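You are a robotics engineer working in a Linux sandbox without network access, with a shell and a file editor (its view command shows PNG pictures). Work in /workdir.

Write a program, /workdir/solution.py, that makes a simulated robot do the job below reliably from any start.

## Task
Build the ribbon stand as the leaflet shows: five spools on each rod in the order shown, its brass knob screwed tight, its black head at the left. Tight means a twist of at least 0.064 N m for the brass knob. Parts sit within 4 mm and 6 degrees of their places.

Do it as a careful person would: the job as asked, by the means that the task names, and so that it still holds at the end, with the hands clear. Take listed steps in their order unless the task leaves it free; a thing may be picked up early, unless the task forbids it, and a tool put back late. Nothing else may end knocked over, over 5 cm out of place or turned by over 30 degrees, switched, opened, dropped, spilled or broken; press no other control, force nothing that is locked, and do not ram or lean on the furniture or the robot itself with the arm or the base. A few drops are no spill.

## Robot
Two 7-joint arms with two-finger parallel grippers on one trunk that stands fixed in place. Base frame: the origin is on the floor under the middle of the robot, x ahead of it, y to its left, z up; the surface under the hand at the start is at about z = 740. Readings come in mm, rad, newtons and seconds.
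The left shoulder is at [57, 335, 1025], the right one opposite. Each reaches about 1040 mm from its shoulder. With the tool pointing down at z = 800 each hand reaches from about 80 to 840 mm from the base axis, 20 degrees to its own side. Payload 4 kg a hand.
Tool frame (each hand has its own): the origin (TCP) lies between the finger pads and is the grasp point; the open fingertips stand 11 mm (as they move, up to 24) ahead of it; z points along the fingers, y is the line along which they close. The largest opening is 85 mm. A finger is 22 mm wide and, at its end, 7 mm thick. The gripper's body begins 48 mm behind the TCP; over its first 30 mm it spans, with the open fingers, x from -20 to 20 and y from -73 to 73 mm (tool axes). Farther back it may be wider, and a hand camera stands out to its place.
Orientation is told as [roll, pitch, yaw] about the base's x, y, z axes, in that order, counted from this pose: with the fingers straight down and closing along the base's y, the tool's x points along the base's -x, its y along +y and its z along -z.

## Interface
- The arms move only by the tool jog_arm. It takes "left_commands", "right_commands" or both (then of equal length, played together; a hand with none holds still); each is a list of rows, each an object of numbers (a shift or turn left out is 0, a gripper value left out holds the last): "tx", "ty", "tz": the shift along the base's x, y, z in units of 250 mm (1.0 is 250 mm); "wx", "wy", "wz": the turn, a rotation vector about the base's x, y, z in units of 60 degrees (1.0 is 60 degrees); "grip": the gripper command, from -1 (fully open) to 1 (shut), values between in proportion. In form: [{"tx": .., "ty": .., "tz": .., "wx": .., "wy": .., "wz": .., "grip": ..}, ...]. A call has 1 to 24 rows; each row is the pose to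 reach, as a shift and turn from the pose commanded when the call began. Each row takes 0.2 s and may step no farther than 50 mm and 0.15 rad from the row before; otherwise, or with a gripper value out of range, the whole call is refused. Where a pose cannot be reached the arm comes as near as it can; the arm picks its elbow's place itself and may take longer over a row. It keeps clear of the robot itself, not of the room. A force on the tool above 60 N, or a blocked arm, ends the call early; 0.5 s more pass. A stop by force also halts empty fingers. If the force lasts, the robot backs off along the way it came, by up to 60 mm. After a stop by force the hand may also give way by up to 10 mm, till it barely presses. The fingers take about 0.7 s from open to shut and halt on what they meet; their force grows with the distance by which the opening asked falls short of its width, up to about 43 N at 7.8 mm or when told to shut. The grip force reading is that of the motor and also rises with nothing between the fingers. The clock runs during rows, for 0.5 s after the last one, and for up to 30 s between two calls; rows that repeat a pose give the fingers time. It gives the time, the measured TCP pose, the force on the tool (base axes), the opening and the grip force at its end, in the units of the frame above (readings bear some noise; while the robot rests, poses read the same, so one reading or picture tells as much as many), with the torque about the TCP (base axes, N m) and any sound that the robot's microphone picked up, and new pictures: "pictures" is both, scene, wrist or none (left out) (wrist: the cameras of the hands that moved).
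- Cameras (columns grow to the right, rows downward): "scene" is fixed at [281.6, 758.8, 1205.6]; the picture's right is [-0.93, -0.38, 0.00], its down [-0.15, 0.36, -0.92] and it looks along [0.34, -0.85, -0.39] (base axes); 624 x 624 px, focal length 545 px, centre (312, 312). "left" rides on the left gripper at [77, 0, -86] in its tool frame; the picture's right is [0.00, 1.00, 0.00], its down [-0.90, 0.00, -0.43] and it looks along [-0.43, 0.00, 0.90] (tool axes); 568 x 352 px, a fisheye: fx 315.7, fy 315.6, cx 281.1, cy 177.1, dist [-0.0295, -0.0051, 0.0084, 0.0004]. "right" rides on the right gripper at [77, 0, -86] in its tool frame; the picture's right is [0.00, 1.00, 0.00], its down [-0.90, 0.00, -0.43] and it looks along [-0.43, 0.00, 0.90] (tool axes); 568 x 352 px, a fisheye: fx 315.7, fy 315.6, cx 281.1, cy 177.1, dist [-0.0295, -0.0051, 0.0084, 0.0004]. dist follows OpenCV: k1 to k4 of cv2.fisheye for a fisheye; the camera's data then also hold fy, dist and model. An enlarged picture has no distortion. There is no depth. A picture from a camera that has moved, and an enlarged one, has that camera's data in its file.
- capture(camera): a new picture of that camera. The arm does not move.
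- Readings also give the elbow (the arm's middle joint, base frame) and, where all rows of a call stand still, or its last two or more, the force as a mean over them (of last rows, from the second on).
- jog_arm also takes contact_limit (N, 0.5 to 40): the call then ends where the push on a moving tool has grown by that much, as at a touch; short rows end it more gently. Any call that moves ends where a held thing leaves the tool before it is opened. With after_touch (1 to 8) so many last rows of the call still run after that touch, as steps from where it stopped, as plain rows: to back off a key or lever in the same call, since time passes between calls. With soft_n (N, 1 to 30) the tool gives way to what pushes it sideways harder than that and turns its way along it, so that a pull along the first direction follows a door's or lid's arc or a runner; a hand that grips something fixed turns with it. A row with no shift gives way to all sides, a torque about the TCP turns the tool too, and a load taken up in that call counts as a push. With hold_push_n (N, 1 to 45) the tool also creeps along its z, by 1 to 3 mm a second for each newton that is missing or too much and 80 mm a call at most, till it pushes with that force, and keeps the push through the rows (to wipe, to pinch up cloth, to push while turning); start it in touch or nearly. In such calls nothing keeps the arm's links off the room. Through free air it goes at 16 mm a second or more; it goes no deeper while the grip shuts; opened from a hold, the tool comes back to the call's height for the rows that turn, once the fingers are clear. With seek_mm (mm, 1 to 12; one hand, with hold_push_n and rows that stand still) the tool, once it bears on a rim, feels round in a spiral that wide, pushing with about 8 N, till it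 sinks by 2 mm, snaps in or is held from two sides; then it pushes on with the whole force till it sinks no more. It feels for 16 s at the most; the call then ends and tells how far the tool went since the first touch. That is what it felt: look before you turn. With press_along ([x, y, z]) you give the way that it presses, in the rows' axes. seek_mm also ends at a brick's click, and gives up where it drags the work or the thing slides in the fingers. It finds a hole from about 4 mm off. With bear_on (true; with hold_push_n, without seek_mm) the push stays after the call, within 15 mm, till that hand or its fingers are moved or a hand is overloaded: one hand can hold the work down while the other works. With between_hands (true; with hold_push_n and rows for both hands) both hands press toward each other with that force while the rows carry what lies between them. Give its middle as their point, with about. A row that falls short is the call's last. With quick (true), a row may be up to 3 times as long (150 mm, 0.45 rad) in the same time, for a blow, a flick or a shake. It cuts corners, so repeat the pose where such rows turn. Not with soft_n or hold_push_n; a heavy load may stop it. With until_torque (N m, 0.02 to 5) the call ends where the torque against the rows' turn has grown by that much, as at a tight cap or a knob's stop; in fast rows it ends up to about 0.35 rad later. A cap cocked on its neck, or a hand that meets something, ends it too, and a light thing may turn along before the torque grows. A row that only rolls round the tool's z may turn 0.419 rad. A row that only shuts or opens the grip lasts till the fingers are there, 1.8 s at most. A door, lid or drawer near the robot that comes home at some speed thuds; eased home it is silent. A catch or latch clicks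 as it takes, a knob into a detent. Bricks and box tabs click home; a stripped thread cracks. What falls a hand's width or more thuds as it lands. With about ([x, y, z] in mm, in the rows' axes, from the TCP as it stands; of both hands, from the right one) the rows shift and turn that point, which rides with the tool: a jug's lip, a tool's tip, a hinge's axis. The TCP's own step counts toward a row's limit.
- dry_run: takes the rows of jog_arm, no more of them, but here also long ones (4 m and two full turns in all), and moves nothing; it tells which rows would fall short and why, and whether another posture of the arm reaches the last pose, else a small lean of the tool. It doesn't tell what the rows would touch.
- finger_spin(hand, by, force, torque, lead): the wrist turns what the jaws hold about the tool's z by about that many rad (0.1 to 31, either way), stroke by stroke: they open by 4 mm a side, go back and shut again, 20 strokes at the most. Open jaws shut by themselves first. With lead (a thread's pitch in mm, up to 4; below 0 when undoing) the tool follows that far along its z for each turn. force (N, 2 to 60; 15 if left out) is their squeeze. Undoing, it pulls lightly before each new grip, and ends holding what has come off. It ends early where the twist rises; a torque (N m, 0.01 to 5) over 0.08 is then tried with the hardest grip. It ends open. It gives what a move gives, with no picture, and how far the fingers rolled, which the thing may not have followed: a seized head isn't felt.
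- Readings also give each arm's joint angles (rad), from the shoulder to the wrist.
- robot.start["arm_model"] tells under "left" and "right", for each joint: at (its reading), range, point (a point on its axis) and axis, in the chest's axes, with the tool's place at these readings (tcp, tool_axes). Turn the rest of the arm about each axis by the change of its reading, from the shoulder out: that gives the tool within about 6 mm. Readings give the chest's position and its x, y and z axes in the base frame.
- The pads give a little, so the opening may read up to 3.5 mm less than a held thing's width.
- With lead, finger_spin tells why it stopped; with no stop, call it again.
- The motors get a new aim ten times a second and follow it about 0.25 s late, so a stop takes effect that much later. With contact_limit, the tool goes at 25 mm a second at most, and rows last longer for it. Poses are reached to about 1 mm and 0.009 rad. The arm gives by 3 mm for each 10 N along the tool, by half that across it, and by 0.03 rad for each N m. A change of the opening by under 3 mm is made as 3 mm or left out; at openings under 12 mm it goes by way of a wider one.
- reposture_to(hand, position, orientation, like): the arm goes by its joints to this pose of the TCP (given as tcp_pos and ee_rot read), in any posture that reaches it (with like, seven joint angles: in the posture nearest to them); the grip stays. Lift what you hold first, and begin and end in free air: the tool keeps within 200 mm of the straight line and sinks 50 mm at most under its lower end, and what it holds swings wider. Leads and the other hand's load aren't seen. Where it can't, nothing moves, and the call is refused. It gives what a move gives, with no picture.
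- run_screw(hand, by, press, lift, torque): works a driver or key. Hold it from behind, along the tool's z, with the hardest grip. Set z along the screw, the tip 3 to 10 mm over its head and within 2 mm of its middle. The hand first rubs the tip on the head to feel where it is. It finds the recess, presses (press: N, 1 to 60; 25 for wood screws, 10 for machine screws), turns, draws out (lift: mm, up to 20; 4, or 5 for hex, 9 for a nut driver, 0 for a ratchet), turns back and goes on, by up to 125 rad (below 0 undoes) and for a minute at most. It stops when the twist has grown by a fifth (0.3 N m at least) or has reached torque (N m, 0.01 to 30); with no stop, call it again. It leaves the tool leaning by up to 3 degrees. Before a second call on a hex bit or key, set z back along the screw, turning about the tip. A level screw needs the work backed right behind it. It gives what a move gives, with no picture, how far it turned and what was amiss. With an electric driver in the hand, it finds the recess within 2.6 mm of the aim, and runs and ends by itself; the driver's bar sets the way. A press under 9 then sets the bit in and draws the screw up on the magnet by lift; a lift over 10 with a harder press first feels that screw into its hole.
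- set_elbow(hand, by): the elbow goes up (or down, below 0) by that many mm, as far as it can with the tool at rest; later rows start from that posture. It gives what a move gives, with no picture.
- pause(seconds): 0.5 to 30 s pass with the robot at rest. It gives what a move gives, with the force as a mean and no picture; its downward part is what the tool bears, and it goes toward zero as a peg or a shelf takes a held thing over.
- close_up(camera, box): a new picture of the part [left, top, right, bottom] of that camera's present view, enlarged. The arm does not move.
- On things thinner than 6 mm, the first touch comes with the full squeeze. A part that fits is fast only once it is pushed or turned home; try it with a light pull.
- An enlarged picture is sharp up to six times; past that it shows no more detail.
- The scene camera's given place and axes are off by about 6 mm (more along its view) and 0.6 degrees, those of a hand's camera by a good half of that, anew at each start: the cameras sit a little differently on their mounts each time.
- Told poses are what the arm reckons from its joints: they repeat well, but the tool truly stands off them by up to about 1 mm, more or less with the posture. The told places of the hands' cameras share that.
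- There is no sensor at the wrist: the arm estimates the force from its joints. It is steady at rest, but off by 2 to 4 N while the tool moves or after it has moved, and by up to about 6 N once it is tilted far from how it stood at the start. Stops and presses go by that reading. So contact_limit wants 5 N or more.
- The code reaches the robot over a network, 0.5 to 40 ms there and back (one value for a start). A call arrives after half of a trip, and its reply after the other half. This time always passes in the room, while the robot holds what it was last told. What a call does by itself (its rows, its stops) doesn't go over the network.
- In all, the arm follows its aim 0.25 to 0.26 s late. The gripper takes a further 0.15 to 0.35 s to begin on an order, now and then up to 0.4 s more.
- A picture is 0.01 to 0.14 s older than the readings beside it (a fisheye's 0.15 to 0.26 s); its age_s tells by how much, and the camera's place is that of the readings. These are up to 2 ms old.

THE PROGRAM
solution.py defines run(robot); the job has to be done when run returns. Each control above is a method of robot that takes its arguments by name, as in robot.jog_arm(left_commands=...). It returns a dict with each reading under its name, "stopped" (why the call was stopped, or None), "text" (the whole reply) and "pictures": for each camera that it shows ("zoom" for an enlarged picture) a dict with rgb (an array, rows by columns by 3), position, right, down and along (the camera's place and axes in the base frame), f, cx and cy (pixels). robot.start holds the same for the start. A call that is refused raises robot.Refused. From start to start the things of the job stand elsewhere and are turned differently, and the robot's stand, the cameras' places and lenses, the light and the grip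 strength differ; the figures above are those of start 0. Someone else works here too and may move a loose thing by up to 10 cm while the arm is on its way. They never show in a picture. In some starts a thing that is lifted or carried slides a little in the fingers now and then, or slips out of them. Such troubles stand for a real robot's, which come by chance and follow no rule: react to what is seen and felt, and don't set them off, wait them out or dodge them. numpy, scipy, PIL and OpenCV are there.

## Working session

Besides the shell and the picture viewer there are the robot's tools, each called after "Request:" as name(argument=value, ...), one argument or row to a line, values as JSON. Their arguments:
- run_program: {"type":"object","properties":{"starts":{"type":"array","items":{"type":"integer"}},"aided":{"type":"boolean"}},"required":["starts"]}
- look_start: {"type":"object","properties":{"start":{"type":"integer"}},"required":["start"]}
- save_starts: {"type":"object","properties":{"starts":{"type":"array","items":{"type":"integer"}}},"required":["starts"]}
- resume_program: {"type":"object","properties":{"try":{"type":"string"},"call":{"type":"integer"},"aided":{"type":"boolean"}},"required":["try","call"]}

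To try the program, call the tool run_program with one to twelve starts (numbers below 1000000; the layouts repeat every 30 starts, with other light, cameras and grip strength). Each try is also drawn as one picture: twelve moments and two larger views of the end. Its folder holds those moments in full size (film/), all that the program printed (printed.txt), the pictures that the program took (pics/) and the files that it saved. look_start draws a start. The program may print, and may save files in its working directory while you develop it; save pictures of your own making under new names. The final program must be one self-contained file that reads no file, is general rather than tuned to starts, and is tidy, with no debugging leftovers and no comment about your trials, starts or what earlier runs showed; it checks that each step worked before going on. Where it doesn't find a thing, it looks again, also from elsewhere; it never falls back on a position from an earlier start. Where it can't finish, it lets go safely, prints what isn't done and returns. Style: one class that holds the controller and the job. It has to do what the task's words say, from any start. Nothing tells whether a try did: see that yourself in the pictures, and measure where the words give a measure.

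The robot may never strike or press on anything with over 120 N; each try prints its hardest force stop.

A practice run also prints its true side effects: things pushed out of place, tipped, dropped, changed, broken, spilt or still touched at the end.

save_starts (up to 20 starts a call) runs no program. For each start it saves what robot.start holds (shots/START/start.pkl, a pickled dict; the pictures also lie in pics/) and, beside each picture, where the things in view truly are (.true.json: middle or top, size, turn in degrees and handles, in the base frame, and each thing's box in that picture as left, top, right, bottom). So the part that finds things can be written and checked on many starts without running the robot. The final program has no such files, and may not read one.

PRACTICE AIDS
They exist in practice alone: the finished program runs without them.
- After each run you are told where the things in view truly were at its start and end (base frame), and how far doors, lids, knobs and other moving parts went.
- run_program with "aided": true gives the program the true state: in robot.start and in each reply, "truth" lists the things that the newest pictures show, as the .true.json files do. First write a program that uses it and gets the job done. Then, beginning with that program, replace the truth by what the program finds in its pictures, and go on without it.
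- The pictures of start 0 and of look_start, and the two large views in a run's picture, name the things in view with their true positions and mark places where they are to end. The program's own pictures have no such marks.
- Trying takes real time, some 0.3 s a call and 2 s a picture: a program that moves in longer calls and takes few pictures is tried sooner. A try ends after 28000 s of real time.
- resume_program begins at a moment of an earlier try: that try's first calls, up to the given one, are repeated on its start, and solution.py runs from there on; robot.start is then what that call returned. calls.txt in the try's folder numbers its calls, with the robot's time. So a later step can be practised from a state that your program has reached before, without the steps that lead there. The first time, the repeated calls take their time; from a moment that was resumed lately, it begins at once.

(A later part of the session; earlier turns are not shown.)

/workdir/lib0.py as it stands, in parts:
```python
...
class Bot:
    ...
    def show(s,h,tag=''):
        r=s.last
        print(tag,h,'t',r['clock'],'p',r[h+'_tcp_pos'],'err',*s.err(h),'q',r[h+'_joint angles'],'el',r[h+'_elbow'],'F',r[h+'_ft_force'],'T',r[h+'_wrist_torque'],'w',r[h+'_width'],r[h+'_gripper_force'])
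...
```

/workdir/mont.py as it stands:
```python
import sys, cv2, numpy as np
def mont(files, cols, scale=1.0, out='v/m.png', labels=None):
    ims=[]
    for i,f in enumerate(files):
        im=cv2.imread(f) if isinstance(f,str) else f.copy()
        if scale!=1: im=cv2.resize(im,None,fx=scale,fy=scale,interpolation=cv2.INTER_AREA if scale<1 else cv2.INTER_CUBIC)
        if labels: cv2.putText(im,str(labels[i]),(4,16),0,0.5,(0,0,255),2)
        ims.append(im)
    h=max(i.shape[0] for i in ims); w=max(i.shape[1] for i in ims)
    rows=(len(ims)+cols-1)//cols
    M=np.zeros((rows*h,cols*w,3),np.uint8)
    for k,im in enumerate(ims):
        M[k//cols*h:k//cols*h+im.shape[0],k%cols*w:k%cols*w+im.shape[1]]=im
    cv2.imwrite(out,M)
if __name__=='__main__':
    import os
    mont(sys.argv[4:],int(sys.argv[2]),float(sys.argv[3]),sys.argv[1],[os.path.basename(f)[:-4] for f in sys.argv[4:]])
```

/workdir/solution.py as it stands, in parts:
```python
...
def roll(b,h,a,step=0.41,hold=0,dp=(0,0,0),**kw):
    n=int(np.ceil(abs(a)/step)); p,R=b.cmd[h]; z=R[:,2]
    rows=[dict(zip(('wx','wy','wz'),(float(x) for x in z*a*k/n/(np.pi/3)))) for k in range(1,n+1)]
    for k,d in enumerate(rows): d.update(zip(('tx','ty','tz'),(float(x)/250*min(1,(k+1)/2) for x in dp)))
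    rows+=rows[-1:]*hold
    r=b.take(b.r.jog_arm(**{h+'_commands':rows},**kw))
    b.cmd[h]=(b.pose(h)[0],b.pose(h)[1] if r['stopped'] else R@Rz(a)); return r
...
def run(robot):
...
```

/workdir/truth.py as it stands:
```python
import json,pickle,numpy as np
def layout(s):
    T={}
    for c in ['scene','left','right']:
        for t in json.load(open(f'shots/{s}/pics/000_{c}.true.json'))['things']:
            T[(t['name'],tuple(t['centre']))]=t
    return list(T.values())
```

```bash
cd /workdir && cat > src/00_head.py <<'E'
"""Builds the ribbon stand of the leaflet: two panels, two rods with five spools each, two knobs.

Lengths are in mm and poses are 4 x 4 matrices in the robot's base frame. A round part has its
origin in the middle of its underside and z along its axis. The base has its origin in the middle
of its top, x to the right and y to the rear; a panel has the same axes, with its origin between
the shoulders that rest on the base.
"""
from types import SimpleNamespace

import cv2
import numpy as np
from scipy.ndimage import map_coordinates
from scipy.optimize import least_squares
from scipy.spatial.transform import Rotation

TABLE = 740.0
UP = np.array([0.0, 0.0, 1.0])
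SIDE = {"left": 1, "right": -1}

# Colours of the ribbons, as multiples of the mat's red, green and blue.
RIBBONS = {
    "red": (1.22, 0.42, 0.45), "orange": (1.34, 0.86, 0.54), "yellow": (1.32, 1.18, 0.56),
    "green": (0.54, 0.94, 0.53), "teal": (0.39, 0.88, 0.95), "black": (0.41, 0.39, 0.41),
    "blue": (0.46, 0.57, 1.12), "purple": (0.82, 0.46, 1.02), "pink": (1.32, 0.97, 1.15),
    "white": (1.33, 1.28, 1.35),
}

PANEL_OUTLINE = [(-64, 0), (-64, 69), (-50.5, 69), (-47.5, 65), (-47.5, 44), (-32.5, 44), (-32.5, 65),
                 (-29.5, 69), (-13.5, 69), (18, 123), (29.5, 123), (32.5, 119), (32.5, 99), (47.5, 99),
                 (47.5, 119), (50.5, 123), (64, 123), (64, 0)]
SLOTS = [(x, y, half) for x in (-67, 67) for y, half in ((25, 23.5), (-38, 10.5))]


def pose(p=(0, 0, 0), turn=(0, 0, 0)):
    T = np.eye(4)
    T[:3, :3], T[:3, 3] = Rotation.from_rotvec(turn).as_matrix(), p
    return T


def yawed(x, y, z, yaw):
    return pose((x, y, z), (0, 0, yaw))


def apply(T, points):
    return np.asarray(points, float) @ T[:3, :3].T + T[:3, 3]


def nudged(T, step, about=None):
    """T, shifted by step[:3] and turned by step[3:] (base axes) about its origin or another point."""
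    about = T[:3, 3] if about is None else about
    return pose(about + step[:3], step[3:]) @ pose(-about) @ T


def turn_between(A, B):
    return Rotation.from_matrix(B[:3, :3] @ A[:3, :3].T).as_rotvec()


def heading(v):
    return np.arctan2(v[1], v[0])


def wrap(angle):
    return (angle + np.pi) % (2 * np.pi) - np.pi


def unit(v):
    return v / np.maximum(np.linalg.norm(v, axis=-1, keepdims=True), 1e-9)


def circle(radius, count=24):
    a = np.arange(count) * 2 * np.pi / count
    return radius * np.c_[np.cos(a), np.sin(a), 0 * a]


def grid(xs, ys, zs=0.0):
    return np.stack(np.meshgrid(xs, ys, zs, indexing="ij"), -1).reshape(-1, 3).astype(float)


# A solid is (pose, half sizes, round). An edge sample is (point, tangent, the normals of its two faces).

def box(xs, ys, zs):
    span = np.array([xs, ys, zs], float)
    return pose(span.mean(1)), np.ptp(span, axis=1) / 2, False


def drum(radius, low, high):
    return box((-radius, radius), (-radius, radius), (low, high))[:2] + (True,)


def placed(T, solids):
    return [(T @ P, half, is_round) for P, half, is_round in solids]


def gap(solids, points):
    """Distance from each point to the nearest solid, below zero inside it."""
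    least = np.full(points.shape[:-1], 1e3)
    for T, half, is_round in solids:
        q = np.abs((points - T[:3, 3]) @ T[:3, :3])
        x, y, z = q[..., 0], q[..., 1], q[..., 2] - half[2]
        x, y = (np.hypot(x, y) - half[0], np.full_like(z, -1e3)) if is_round else (x - half[0], y - half[1])
        outside = np.sqrt(np.maximum(x, 0) ** 2 + np.maximum(y, 0) ** 2 + np.maximum(z, 0) ** 2)
        least = np.minimum(least, outside + np.minimum(np.maximum(np.maximum(x, y), z), 0))
    return least


def rim(radius, z, face=1, wall=True, count=32):
    out = circle(1, count)
    normal = 0 * out + face * UP
    return np.stack([radius * out + z * UP, np.cross(UP, out), normal, out if wall else normal], 1)


def line(a, b, first, second, pitch=4.0, inset=1.5):
    a, b = np.array(a, float), np.array(b, float)
    length = np.linalg.norm(b - a)
    along = np.linspace(inset, length - inset, max(2, int(length / pitch)))
    return np.array([[a + s * (b - a) / length, (b - a) / length, first, second] for s in along])


def rectangle(x, y, half_x, half_y, z=0.0, face=1, wall=False, inset=1.5):
    corners = np.array([(1, -1, 0), (1, 1, 0), (-1, 1, 0), (-1, -1, 0)]) * (half_x, half_y, 0) + (x, y, z)
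    return np.concatenate([line(a, b, face * UP, np.cross(unit(b - a), UP) if wall else face * UP, inset=inset)
                           for a, b in zip(corners, np.roll(corners, -1, 0))])


def panel_edges():
    right = np.array([1.0, 0, 0])
    corners = np.c_[np.zeros(len(PANEL_OUTLINE)), PANEL_OUTLINE]
    normals = np.cross(right, unit(np.diff(corners, axis=0)))
    faces = [line(a + 4.5 * s * right, b + 4.5 * s * right, s * right, n)
             for a, b, n in zip(corners, corners[1:], normals) for s in (-1, 1)]
    across = [line(c - 4.5 * right, c + 4.5 * right, m, n, pitch=1.5)
              for c, m, n in zip(corners[1:], normals, normals[1:])]
    return np.concatenate(faces + across)


SOLIDS = {
    "spool": [drum(27, 0, 22)],
    "knob": [drum(12, 0, 3), drum(7, 3, 15), drum(14, 15, 28)],
    "rod": [drum(19, 0, 14), drum(7, 14, 25), drum(12, 25, 28), drum(5, 28, 142), drum(3, 142, 152)],
    "base": [box((-95, 95), (-75, 75), (-18, 0))],
    "panel": [box((-4.5, 4.5), ys, zs) for ys, zs in (
        ((-64, 64), (0, 44)), ((-64, -48.5), (0, 69)), ((-31.5, 64), (0, 69)), ((18, 64), (0, 99)),
        ((18, 31.5), (0, 123)), ((48.5, 64), (0, 123)), ((-48, 48), (-16, 0)))]
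    + [(pose((0, 14.3, 89), (-0.528, 0, 0)), np.array([4.5, 14, 31]), False)],
}
EDGES = {
    "spool": np.concatenate([rim(27, 22), rim(21.5, 22, wall=False), rim(10.7, 22, wall=False, count=20),
                             rim(6, 22, wall=False, count=16)]),
    "knob": np.concatenate([rim(13.5, 27.5), rim(14, 15, -1), rim(12, 3), rim(12, 0, -1)]),
    "rod": np.concatenate([rim(18.7, 13.5), rim(19, 0, -1), rim(12, 28), rim(2.5, 152, count=12)]),
    "base": np.concatenate([rectangle(x, y, 5, half) for x, y, half in SLOTS]
                           + [rectangle(0, -62.3, 30, 8), rectangle(0, 0, 95, 75, wall=True, inset=10),
                              rectangle(0, 0, 95, 75, -18, -1, wall=True, inset=10)]),
    "panel": panel_edges(),
}


def hand_solids(opening):
    """Fingers, linkage, body, camera and wrist in the tool's frame."""
    tip, w = 24 - 13 * (opening / 85) ** 2.6, opening / 2
    solids = [box((-22, 22), (-42, 42), (-130, -55)), box((-56, -20), (-25, 25), (-112, -68)),
              box((20, 105), (-20, 20), (-125, -88)), box((20, 95), (-48, 48), (-175, -135)),
              drum(47, -350, -130)]
    for s in (-1, 1):
        solids += [box((-11, 11), (s * w, s * (w + 7)), (tip - 38, tip)),
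                   box((-11, 11), (s * (w + 5), s * (w + 14)), (tip - 40, tip - 12)),
                   box((-15, 15), (s * (w + 2), s * (w + 24)), (tip - 62, tip - 36)),
                   box((-20, 20), (s * 10, s * (56 + opening / 5)), (-100, tip - 60))]
    return solids


class RibbonStand:
    """The controller of both arms and their cameras, and the job."""

    def __init__(self, robot):
        self.robot = robot
        self.reading = robot.start
        self.aim = {hand: self.tool(hand) for hand in SIDE}
        self.mount = {hand: np.zeros(6) for hand in SIDE}
        self.mat = {}
        self.things = []

    def tool(self, hand):
        T = pose(self.reading[hand + "_tcp_pos"])
        T[:3, :3] = Rotation.from_euler("xyz", self.reading[hand + "_ee_rot"]).as_matrix() * (-1, 1, -1)
        return T

    def opening(self, hand):
        return self.reading[hand + "_width"]

E
cat > src/10_eyes.py <<'E'
    # ---- Cameras

    def view(self, hand, picture):
        """A hand camera's picture, with what stood in front of it and its colours relative to the mat."""
        told = pose(picture["position"])
        told[:3, :3] = np.transpose([picture["right"], picture["down"], picture["along"]])
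        view = SimpleNamespace(hand=hand, told=told, lens=picture, rgb=picture["rgb"].astype(np.float32),
                               tool=self.tool(hand), opening=self.opening(hand))
        view.blind = np.zeros(view.rgb.shape[:2], np.uint8)
        for T, half, _ in placed(view.tool, hand_solids(view.opening)[5:]):
            corners = apply(T, grid(*[(-h - 2, h + 2) for h in half]))
            cv2.fillConvexPoly(view.blind, cv2.convexHull(self.project(view, corners).astype(np.int32)), 1)
        seen = self.sample(view, grid(np.arange(350, 850, 8), np.arange(-560, 520, 8), TABLE))
        seen = seen[np.isfinite(seen[:, 0])]
        if hand in self.mat:
            seen = seen[np.abs(unit(seen) - self.mat[hand]).max(1) < 0.03]
        mat = np.median(seen, axis=0) if len(seen) > 20 else self.mat[hand] * 300
        self.mat.setdefault(hand, unit(mat))
        view.rgb /= mat.astype(np.float32)
        return view

    def camera(self, view):
        return view.told @ pose(self.mount[view.hand][:3], self.mount[view.hand][3:])

    def project(self, view, points):
        T, lens = self.camera(view), view.lens
        v = (points - T[:3, 3]) @ T[:3, :3]
        r = np.maximum(np.hypot(v[..., 0], v[..., 1]), 1e-6)
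        angle = np.minimum(np.arctan2(r, v[..., 2]), 1.4)
        if lens.get("model") == "fisheye":
            spread = angle * np.polyval([*lens["dist"][::-1], 1], angle ** 2)
        else:
            spread = np.tan(angle)
        focal = (lens["f"], lens.get("fy", lens["f"]))
        return v[..., :2] * (spread / r)[..., None] * focal + (lens["cx"] - 0.5, lens["cy"] - 0.5)

    def in_sight(self, view, pixels):
        size = np.array(view.blind.shape[::-1])
        at = np.clip(np.rint(pixels).astype(int), 0, size - 1)
        return ((pixels > 2) & (pixels < size - 3)).all(-1) & (view.blind[at[..., 1], at[..., 0]] == 0)

    def sample(self, view, points):
        """The colours seen toward these points, NaN where the picture doesn't show them."""
        pixels = self.project(view, points)
        seen = self.in_sight(view, pixels)
        colours = np.full(points.shape, np.nan, np.float32)
        colours[seen] = self.colours(view, pixels[seen])
        return colours

    @staticmethod
    def colours(view, pixels):
        at = np.moveaxis(pixels[..., ::-1], -1, 0)
        return np.stack([map_coordinates(view.rgb[..., c], at, order=1, mode="nearest") for c in range(3)], -1)

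    # ---- Fitting a part's edges to pictures

    def visible_edges(self, view, kind, T, others=(), edges=None, masked=True):
        """Points and tangents, in the part's frame, of the outlines and markings that this view shows."""
        eye = apply(np.linalg.inv(T), self.camera(view)[:3, 3])
        edges = EDGES[kind] if edges is None else edges
        if kind in ("rod", "knob"):
            across = unit(np.cross(UP, eye))
            flanks = [line(apply(P, s * half[0] * across - half[2] * UP), apply(P, s * half[0] * across + half[2] * UP),
                           unit(eye), unit(eye), pitch=3, inset=1)
                      for P, half, _ in SOLIDS[kind] if half[2] > 4 for s in (-1, 1)]
            edges = np.concatenate([edges] + flanks)
        sight = unit(eye - edges[:, 0])
        first, second = np.einsum("nij,nj->in", edges[:, 2:], sight)
        marking = (edges[:, 2] == edges[:, 3]).all(1)
        keep = np.where(marking, first > 0.2, (first * second < 0) | (np.minimum(first, second) > 0.35))
        keep &= np.abs(np.einsum("nj,nj->n", edges[:, 1], sight)) < 0.97
        pixels = self.project(view, apply(T, edges[:, 0]))
        size = np.array(view.blind.shape[::-1])
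        keep &= self.in_sight(view, pixels) if masked else ((pixels > 2) & (pixels < size - 3)).all(-1)
        edges, sight = edges[keep], sight[keep]
        rays = edges[:, None, 0] + sight[:, None] * np.r_[2:40:2, 40:200:5][:, None]
        keep = gap(SOLIDS[kind], rays).min(1, initial=1) > -0.8
        if others:
            keep &= gap(others, apply(T, rays)).min(1, initial=1) > 1.5
        return edges[keep, :2]

    def fit(self, views, kind, T, slack, others=(), edges=None, masked=True):
        """Moves a part till its edges lie on those of the pictures.

        slack tells how far off the pose may be, in mm and rad along and about the part's own axes. Returns
        the pose and the share of its visible edges that were found.
        """
        slack = np.array(slack, float)
        free = np.flatnonzero(slack)
        steps = np.eye(6)[free] * slack[free, None]
        models = [(view, self.visible_edges(view, kind, T, others, edges, masked)) for view in views]
        models = [(view, model) for view, model in models if len(model) > 8]
        if not models:
            return T, 0.0
        start, x = T, np.zeros(len(free))
        for reach in (14, 3, 2, 2):
            T = start @ pose(*np.split(x @ steps, 2))
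            offsets = np.arange(-reach, reach + 0.1, 0.5)
            strength, slope = [], []
            for view, model in models:
                points = model[:, 0]
                pixels = self.project(view, apply(T, points))
                along = unit(self.project(view, apply(T, points + 0.1 * model[:, 1])) - pixels)
                normal = along[:, ::-1] * (1, -1)
                comb = pixels[:, None] + offsets[:, None] * normal[:, None]
                rise = sum(self.colours(view, comb + 0.75 * normal[:, None] + s * along[:, None])
                           - self.colours(view, comb - 0.75 * normal[:, None] + s * along[:, None]) for s in (-0.6, 0.6))
                strength.append(np.linalg.norm(rise, axis=-1) / 2)
                slope.append(np.transpose([((self.project(view, apply(T @ pose(*np.split(0.01 * step, 2)), points))
                                             - pixels) * normal).sum(1) * 100 for step in steps]))
            strength, slope = np.concatenate(strength), np.concatenate(slope)
            rows = np.arange(len(slope))
            if reach > 3:
                x = self.best_shift(np.minimum(strength, 0.35), slope, reach)
                continue
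            peak = strength[:, 1:-1].argmax(1) + 1
            before, top, after = (strength[rows, peak + k] for k in (-1, 0, 1))
            found = (top >= before) & (top >= after) & (top > 0.07)
            miss = offsets[peak] + 0.25 * (before - after) / np.minimum(before - 2 * top + after, -1e-6) * found
            change = np.zeros(len(free))
            for width in (2.0, 1.0, 0.6, 0.6):
                weight = found * np.minimum(top / 0.2, 1) / (1 + ((miss - slope @ change) / width) ** 2) ** 2
                change = np.linalg.solve(slope.T * weight @ slope + np.eye(len(free)), slope.T * weight @ miss - x)
            x = x + change
        self.residuals = (models, miss - slope @ change, found)
        return start @ pose(*np.split(x @ steps, 2)), np.mean(found & (np.abs(miss - slope @ change) < 1))

    @staticmethod
    def best_shift(strength, slope, reach):
        """Coarse search, over the three freedoms that show most, for the shift that meets the strongest edges."""
        moves = np.abs(slope).mean(0)
        main = np.argsort(-moves)[:3]
        tries = np.zeros((1, slope.shape[1]))
        for k in main:
            count = int(min(moves[k] * 1.5, 7))
            values = np.arange(-count, count + 1) / max(count, 1)
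            tries = (tries[:, None] + values[:, None] * np.eye(slope.shape[1])[k]).reshape(-1, slope.shape[1])
        strength = cv2.blur(strength, (3, 1))
        at = np.rint((tries @ slope.T + reach) * 2).astype(int)
        met = strength[np.arange(len(slope)), np.clip(at, 0, 4 * reach)] * ((at >= 0) & (at <= 4 * reach))
        return tries[np.argmax(met.mean(1) * (1 - 0.03 * (tries ** 2).sum(1)))]

E
cat > build.py <<'E'
import glob,sys
src=''.join(open(f).read() for f in sorted(glob.glob('/workdir/src/*.py')))
open('/workdir/core.py','w').write(src)
if len(sys.argv)>1:
    open('/workdir/solution.py','w').write(src+''.join('\n\n'+open(f).read() for f in sys.argv[1:] if f!='final'))
E
cat > off.py <<'E'
import pickle, numpy as np, cv2, subprocess, time
subprocess.run(['python3','/workdir/build.py'])
from core import *
from truth import layout
from mont import mont
np.set_printoptions(precision=2,suppress=True,linewidth=200)
class Off(RibbonStand):
    def __init__(s):
        s.mount={h:np.zeros(6) for h in SIDE}; s.mat={}; s.things=[]; s.held={h:None for h in SIDE}
    def tool(s,h): return s._T
    def opening(s,h): return s._w
    def mk(s,h,pic,tool,w=85):
        T=pose(tool[0]); T[:3,:3]=tool[1]; s._T=T; s._w=w
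        return s.view(h,pic)
    def load(s,f,h):
        p=pickle.load(open(f,'rb')); return s.mk(h,p,p['tool'],p['width'])
def survey(n):
    o=Off(); d=pickle.load(open(f'runs/017_start{n}/survey.pkl','rb'))
    return o,[o.mk(*v) for v in d['V']]
def draw(o,view,items,scale=2,crop=None,blind=True):
    im=np.clip(view.rgb*170,0,255).astype(np.uint8)[...,::-1].copy()
    im=cv2.resize(im,None,fx=scale,fy=scale,interpolation=cv2.INTER_CUBIC)
    if blind:
        for c in cv2.findContours(view.blind,cv2.RETR_LIST,cv2.CHAIN_APPROX_NONE)[0]: cv2.polylines(im,[((c+.5)*scale).astype(np.int32)],True,(0,255,255),1)
    U=[]
    for kind,T,*kw in items:
        m=o.visible_edges(view,kind,T,**(kw[0] if kw else {}))
        for u in o.project(view,apply(T,m[:,0])):
            U.append((u+.5)*scale); cv2.circle(im,tuple(np.rint(((u+.5)*scale-.5)*16).astype(int)),16,(0,0,255),-1,cv2.LINE_AA,4)
    if crop and U:
        U=np.array(U); a=np.maximum(U.min(0)-crop,0).astype(int); b=(U.max(0)+crop).astype(int); im=im[a[1]:b[1],a[0]:b[0]]
    return im
def truthT(t):
    x,y,z=t['centre']; n=t['name']; a=np.radians(t['yaw'])
    if 'base' in n: return 'base',yawed(x,y,758,a)
    if 'panel' in n: return 'panel',yawed(x,y,762,a)
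    return ('spool' if 'ribbon' in n else 'rod' if 'rod' in n else 'knob'),yawed(x,y,740,0)
E
python3 - <<'E'
from off import *
o,V=survey(13)
ims=[]
for v in V[4:6]:
    it=[]
    for t in layout(13):
        k,T=truthT(t); t0=time.time()
        T2,s=o.fit([v],k,T,[7,7,0,0,0,.03 if k in('base','panel') else 0])
        if s>0: print(v.hand,t['name'],T2[:2,3]-T[:2,3],round(s,2),round(time.time()-t0,3))
        it.append((k,T2))
    ims.append(draw(o,v,it,3))
mont(ims,1)
E
```

```text
left stand base [-4.87  0.1 ] 0.8 0.012
left side panel [-3.82 -0.2 ] 0.78 0.007
left side panel [-3.94  0.17] 0.81 0.007
left spool rod [-3.41 -0.09] 1.0 0.004
left orange ribbon spool [-6.03 -1.15] 0.77 0.005
left green ribbon spool [-6.49 -0.07] 0.82 0.005
left spool rod [-4.68  0.87] 0.8 0.009
left blue ribbon spool [-6.15  1.05] 0.79 0.005
left purple ribbon spool [-2.51 -1.38] 0.99 0.006
left brass knob [-3.    0.34] 0.75 0.005
right stand base [-2.26 -0.66] 0.55 0.01
right side panel [-5.43 -1.91] 0.75 0.003
right side panel [-3.72 -1.54] 0.81 0.005
right spool rod [-1.74 -3.45] 0.87 0.008
right red ribbon spool [-2.8   3.39] 1.0 0.005
right orange ribbon spool [-1.84  1.31] 1.0 0.005
right green ribbon spool [-1.06  1.13] 1.0 0.005
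right spool rod [-2.63 -2.91] 0.8 0.01
right black ribbon spool [-0.29  1.9 ] 1.0 0.003
right blue ribbon spool [0.28 1.05] 1.0 0.005
right pink ribbon spool [0.65 3.48] 0.97 0.004
right white ribbon spool [-1.51  4.76] 0.44 0.005
right brass knob [-1.71 -5.62] 0.59 0.005
```

View /workdir/v/m.png

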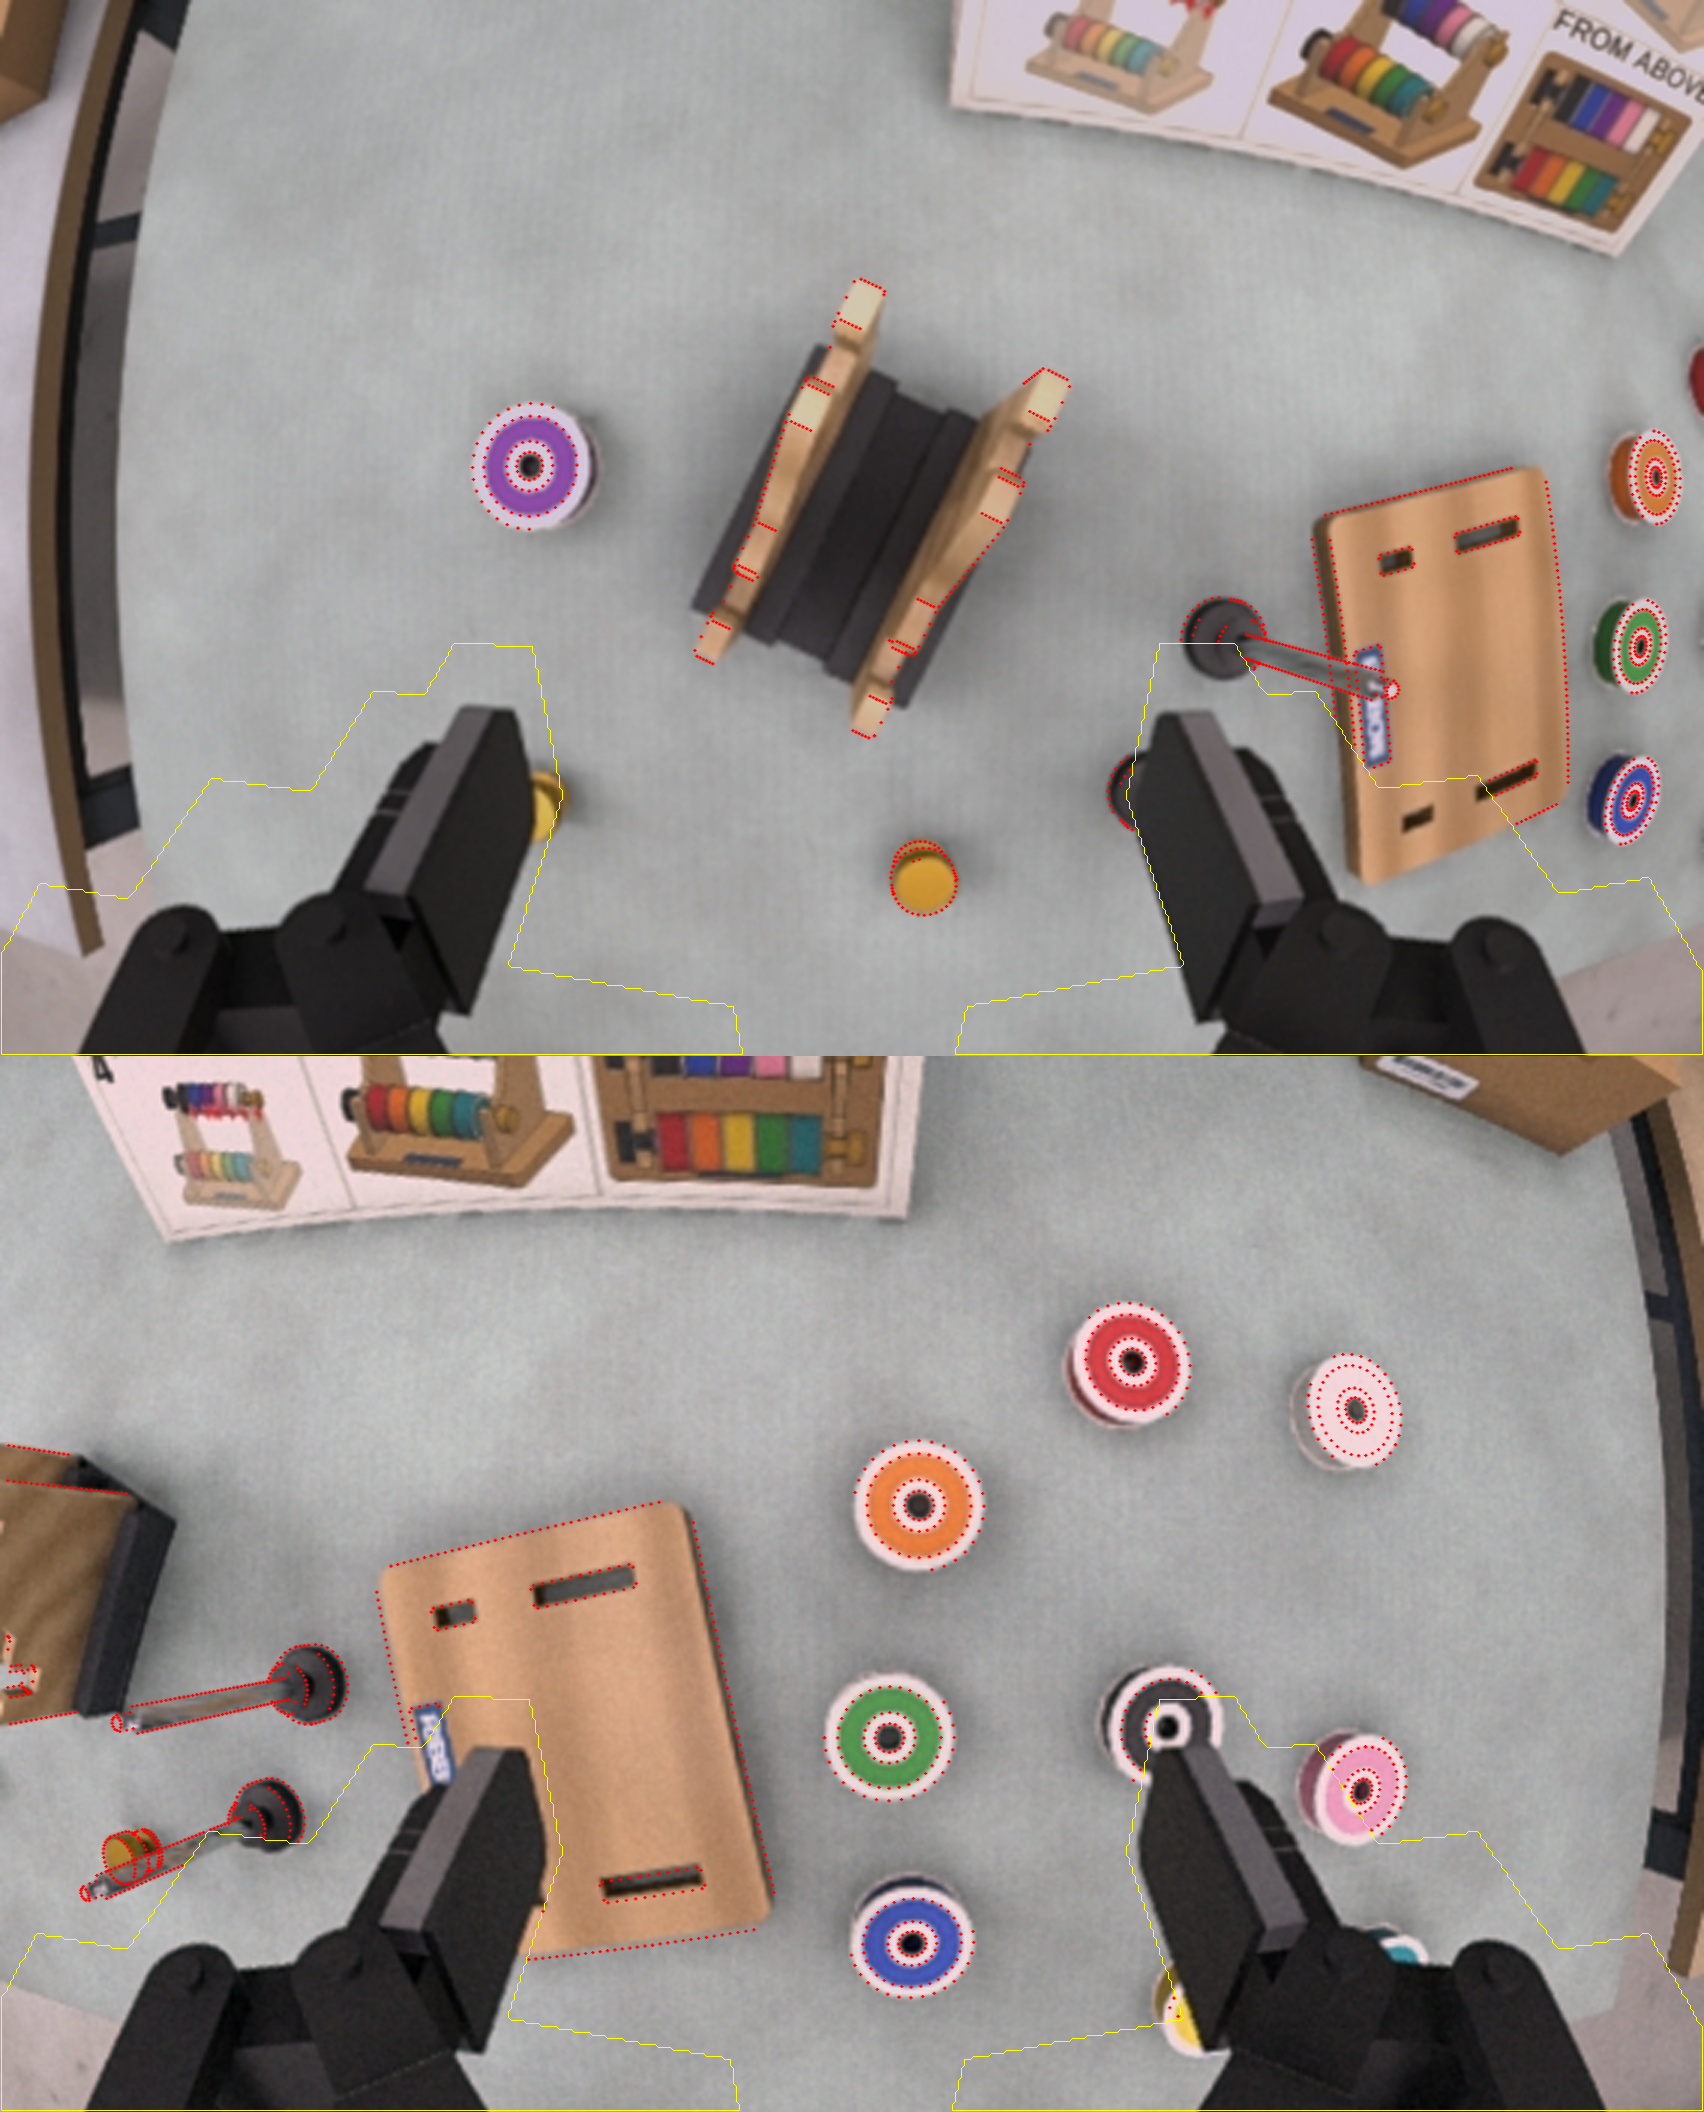

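```bash
cd /workdir && python3 - <<'E'
import re
s=open('src/00_head.py').read()
s=s.replace('''def hand_solids(opening):''','''def rings(radii, z):
    return np.concatenate([circle(r, 16) + z * UP for r in radii])


def upright_panel(points, xs=(0,)):
    return np.array([(x, y, z + 22) for x in xs for y, z in points], float)


PANEL_WOOD = [(56, 116), (24, 116), (58, 92), (38, 92), (10, 92), (-22, 62), (-56, 62), (0, 62), (30, 62), (58, 62)]
PANEL_AIR = [(-12, 92), (-35, 92), (-58, 92), (0, 116), (-25, 116), (-56, 116), (74, 116), (74, 62), (-74, 62)]

# How each part can lie: its pose over the table, whether its yaw matters, the least score of a find, and the
# marks that it is found by, as (trait, weight, points over the table).
LIES = {
    "spool": [(pose(), False, 0.3, [("light", 1, rings([8.3], 22)), ("light", -1, rings([0, 2.5], 22)),
                                    ("light", 0.5, rings([24], 22)), ("light", -0.5, rings([31], 22))])],
    "knob": [(pose(), False, 0.45, [("brass", 1, rings([4, 10], 28)), ("brass", -1, rings([22, 27], 28))])],
    "rod": [(pose(), False, 0.35, [("dark", 1, rings([11, 16], 10)), ("dark", -1, rings([24, 29], 10))])],
    "base": [(pose(18 * UP), True, 0.9, [
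        ("warm", 1, np.r_[grid([-84, -45, 0, 45, 84], [-40, 0, 35, 66], 18), grid([-84, -50, 50, 84], [-66], 18)]),
        ("warm", -0.7, np.r_[grid([-106, 106], [-60, -20, 20, 60], 18), grid([-80, -30, 30, 80], [-86, 86], 18)]),
        ("dark", 0.3, grid([-67, 67], [-38, 10, 25, 40], 18)), ("blue", 0.6, grid([-26, -13, 0, 13, 26], [-62], 18))])],
    "panel": [(pose(22 * UP), True, 0.35, [
        ("warm", 1, upright_panel(PANEL_WOOD)), ("warm", -0.5, upright_panel(PANEL_WOOD, (-14, 14))),
        ("warm", -0.5, upright_panel(PANEL_AIR))])],
}


def ramp(value, low, high):
    return np.clip((value - low) / (high - low), 0, 1)


def trait(name, colours):
    red, blue = colours[..., 0], colours[..., 2]
    warmth = (red - blue) / (red + blue + 0.1)
    if name == "light":
        return np.minimum(colours.min(-1), 1.4)
    if name == "dark":
        return ramp(colours.max(-1), 0.8, 0.6) * ramp(np.abs(warmth), 0.2, 0.1)
    if name == "brass":
        return np.maximum(ramp(warmth, 0.04, 0.12), ramp(colours.min(-1), 1.15, 1.25))
    return ramp(warmth, 0.05, 0.13) if name == "warm" else ramp(warmth, -0.05, -0.2)


def hand_solids(opening):''')
s=s.replace("box((-11, 11), (s * (w + 5), s * (w + 14)), (tip - 40, tip - 12)),","box((-9, 9), (s * (w + 5), s * (w + 13)), (tip - 40, tip - 14)),")
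s=s.replace("box((-15, 15), (s * (w + 2), s * (w + 24)), (tip - 62, tip - 36)),","box((-14, 14), (s * (w + 2), s * (w + 24)), (tip - 62, tip - 40)),")
open('src/00_head.py','w').write(s)
s=open('src/10_eyes.py').read()
s=s.replace("(-h - 2, h + 2)","(-h - 1, h + 1)")
open('src/10_eyes.py','w').write(s)
E
cat > src/12_find.py <<'E'
    # ---- Finding the parts

    def candidates(self, views, kind, lie, area, count):
        """The poses in this area (x range, y range) that best meet the marks of a part that lies so."""
        rest, has_yaw, least, marks = lie
        cell = 3.0 if has_yaw else 2.0
        half = int(max(np.hypot(*points[:, :2].T).max() for _, _, points in marks) / cell) + 2
        xs, ys = (np.arange(low - half * cell, high + half * cell, cell) for low, high in area)
        layers = {}
        for z in {z for _, _, points in marks for z in points[:, 2]}:
            colours = np.array([self.sample(view, grid(xs, ys, TABLE + z)) for view in views])
            seen = np.isfinite(colours[..., 0])
            for name in {name for name, _, points in marks if z in points[:, 2]}:
                total = np.nansum(trait(name, colours), axis=0)
                mean = np.where(seen.any(0), total / np.maximum(seen.sum(0), 1), 1.0 if name == "light" else 0.3)
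                layers[name, z] = mean.reshape(len(xs), len(ys)).astype(np.float32)
        yaws = np.radians(np.arange(0, 360, 5)) if has_yaw else [0.0]
        scores = np.zeros((len(yaws), len(xs), len(ys)), np.float32)
        for score, yaw in zip(scores, yaws):
            kernels = {key: np.zeros((2 * half + 1, 2 * half + 1), np.float32) for key in layers}
            for name, weight, points in marks:
                for x, y, z in apply(yawed(0, 0, 0, yaw), points):
                    kernels[name, z][round(x / cell) + half, round(y / cell) + half] += weight / len(points)
            score += sum(cv2.filter2D(layers[key], -1, kernels[key]) for key in layers)
        best = np.pad(scores.max(0)[half:-half, half:-half], half)
        found = []
        while len(found) < count and best.max() > least:
            i, j = np.unravel_index(best.argmax(), best.shape)
            found.append((yawed(xs[i], ys[j], TABLE, yaws[scores[:, i, j].argmax()]) @ rest, best[i, j]))
            cv2.circle(best, (int(j), int(i)), int(24 / cell), 0, -1)
        return found

    def ribbon(self, views, T):
        """The name of the colour that a spool's upper face shows, or None if it doesn't look like a spool."""
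        names, shades = list(RIBBONS), np.array(list(RIBBONS.values()))
        ring, rims = (np.concatenate([self.sample(view, apply(T, rings(radii, 22))) for view in views])
                      for radii in ([14, 18], [8.4, 24]))
        ring, rims = ring[np.isfinite(ring[:, 0])], rims[np.isfinite(rims[:, 0])]
        if min(len(ring), len(rims)) < 10:
            return None
        ring, rims = np.median(ring, axis=0), np.median(rims, axis=0)
        if rims.min() < 0.75 or rims.min() < 0.72 * rims.max():
            return None
        misses = 3 * np.linalg.norm(unit(shades) - unit(ring), axis=1) + 0.5 * np.abs(
            shades.mean(1) / 1.3 - ring.mean() / rims.mean())
        return names[misses.argmin()]

    def calibrate(self, views):
        """Finds how the hand cameras sit on their mounts from the spools and slots that several views show."""
        marks, sights = [], []
        for view in views:
            for T, _ in self.candidates([view], "spool", LIES["spool"][0], BENCH, 14):
                T, share = self.fit([view], "spool", T, (3, 3, 0, 0, 0, 0))
                if share > 0.85 and self.ribbon([view], T):
                    sights.append((view, apply(T, 22 * UP)))
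        for T, _ in self.candidates(views, "base", LIES["base"][0], BENCH, 1):
            for view in views:
                seen, share = self.fit([view], "base", T, (8, 8, 4, 0, 0, 0.06))
                slots = apply(seen, [(x, y, 0) for x, y, _ in SLOTS])
                if share > 0.6:
                    sights += [(view, slot) for slot in slots[self.in_sight(view, self.project(view, slots))]]
        records = []
        for view, point in sights:
            near = [k for k, mark in enumerate(marks) if np.linalg.norm(mark - point) < 20]
            if not near:
                marks.append(np.r_[point[:2], TABLE + (22 if point[2] > TABLE + 21.99 else 18)])
            records.append((view, near[0] if near else len(marks) - 1, self.project(view, point)))
        spread = np.tile([3, 3, 3, 0.006, 0.006, 0.006], 2)

        def misses(x):
            self.mount = dict(zip(SIDE, np.split(x[:12] * spread, 2)))
            points = np.array(marks) + np.c_[x[12:].reshape(-1, 2), np.zeros(len(marks))]
            return np.concatenate([(self.project(view, points[k]) - pixel) / 0.5 for view, k, pixel in records] + [x[:12]])

        if records:
            r = misses(least_squares(misses, np.zeros(12 + 2 * len(marks)), loss="soft_l1").x)
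            self.cal = (len(records), sum(v.hand == 'left' for v, _, _ in records), np.abs(r[:-12]).mean() / 2)

E
sed -i 's/^UP = np.array/BENCH = ((330, 960), (-680, 620))\nUP = np.array/' src/00_head.py
cat > t1.py <<'E'
from off import *
import sys
for n in [0,1,2,3,4,5,6,8,9,10,13,14]:
    o,V=survey(n); t0=time.time(); o.calibrate(V)
    print(n,'cal',o.cal,np.r_[o.mount['left'][:3],1e3*o.mount['left'][3:]],np.r_[o.mount['right'][:3],1e3*o.mount['right'][3:]],round(time.time()-t0,1))
    tru=[(t['name'],)+truthT(t) for t in layout(n)]
    for k,c in [('base',3),('panel',5),('spool',14),('rod',6),('knob',16)]:
        out=[]; t0=time.time()
        for T,sc in o.candidates(V,k,LIES[k][0],BENCH,c):
            T,sh=o.fit(V,k,T,[5,5,0,0,0,.08 if k in('base','panel') else 0])
            d=[(np.linalg.norm(T[:2,3]-U[:2,3]),nm,kk,U) for nm,kk,U in tru]; d=min(d,key=lambda e:e[0])
            if d[0]<8 and d[2]==k: out.append('%.2f/%.2f:%.1f%s'%(sc,sh,d[0],(o.ribbon(V,T) or '-')[:3]+('' if o.ribbon(V,T)==d[1].split()[0] else '!!') if k=='spool' else ',%.1f°'%np.degrees(turn_between(T,d[3])[2]) if k in('base','panel') else ''))
            elif not(k=='knob' and d[0]<50): out.append('[%.2f/%.2f %s %d]'%(sc,sh,d[1][:5],d[0]))
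        print('  ',k,round(time.time()-t0,1),' '.join(out))
E
python3 t1.py
```

```text
Traceback (most recent call last):
  File "/workdir/t1.py", line 4, in <module>
    o,V=survey(n); t0=time.time(); o.calibrate(V)
                                   ~~~~~~~~~~~^^^
  File "/workdir/core.py", line 433, in calibrate
    for T, _ in self.candidates(views, "base", LIES["base"][0], BENCH, 1):
                ~~~~~~~~~~~~~~~^^^^^^^^^^^^^^^^^^^^^^^^^^^^^^^^^^^^^^^^^^
  File "/workdir/core.py", line 400, in candidates
    kernels[name, z][round(x / cell) + half, round(y / cell) + half] += weight / len(points)
    ~~~~~~~^^^^^^^^^
KeyError: ('warm', np.float64(18.000000000000004))
```

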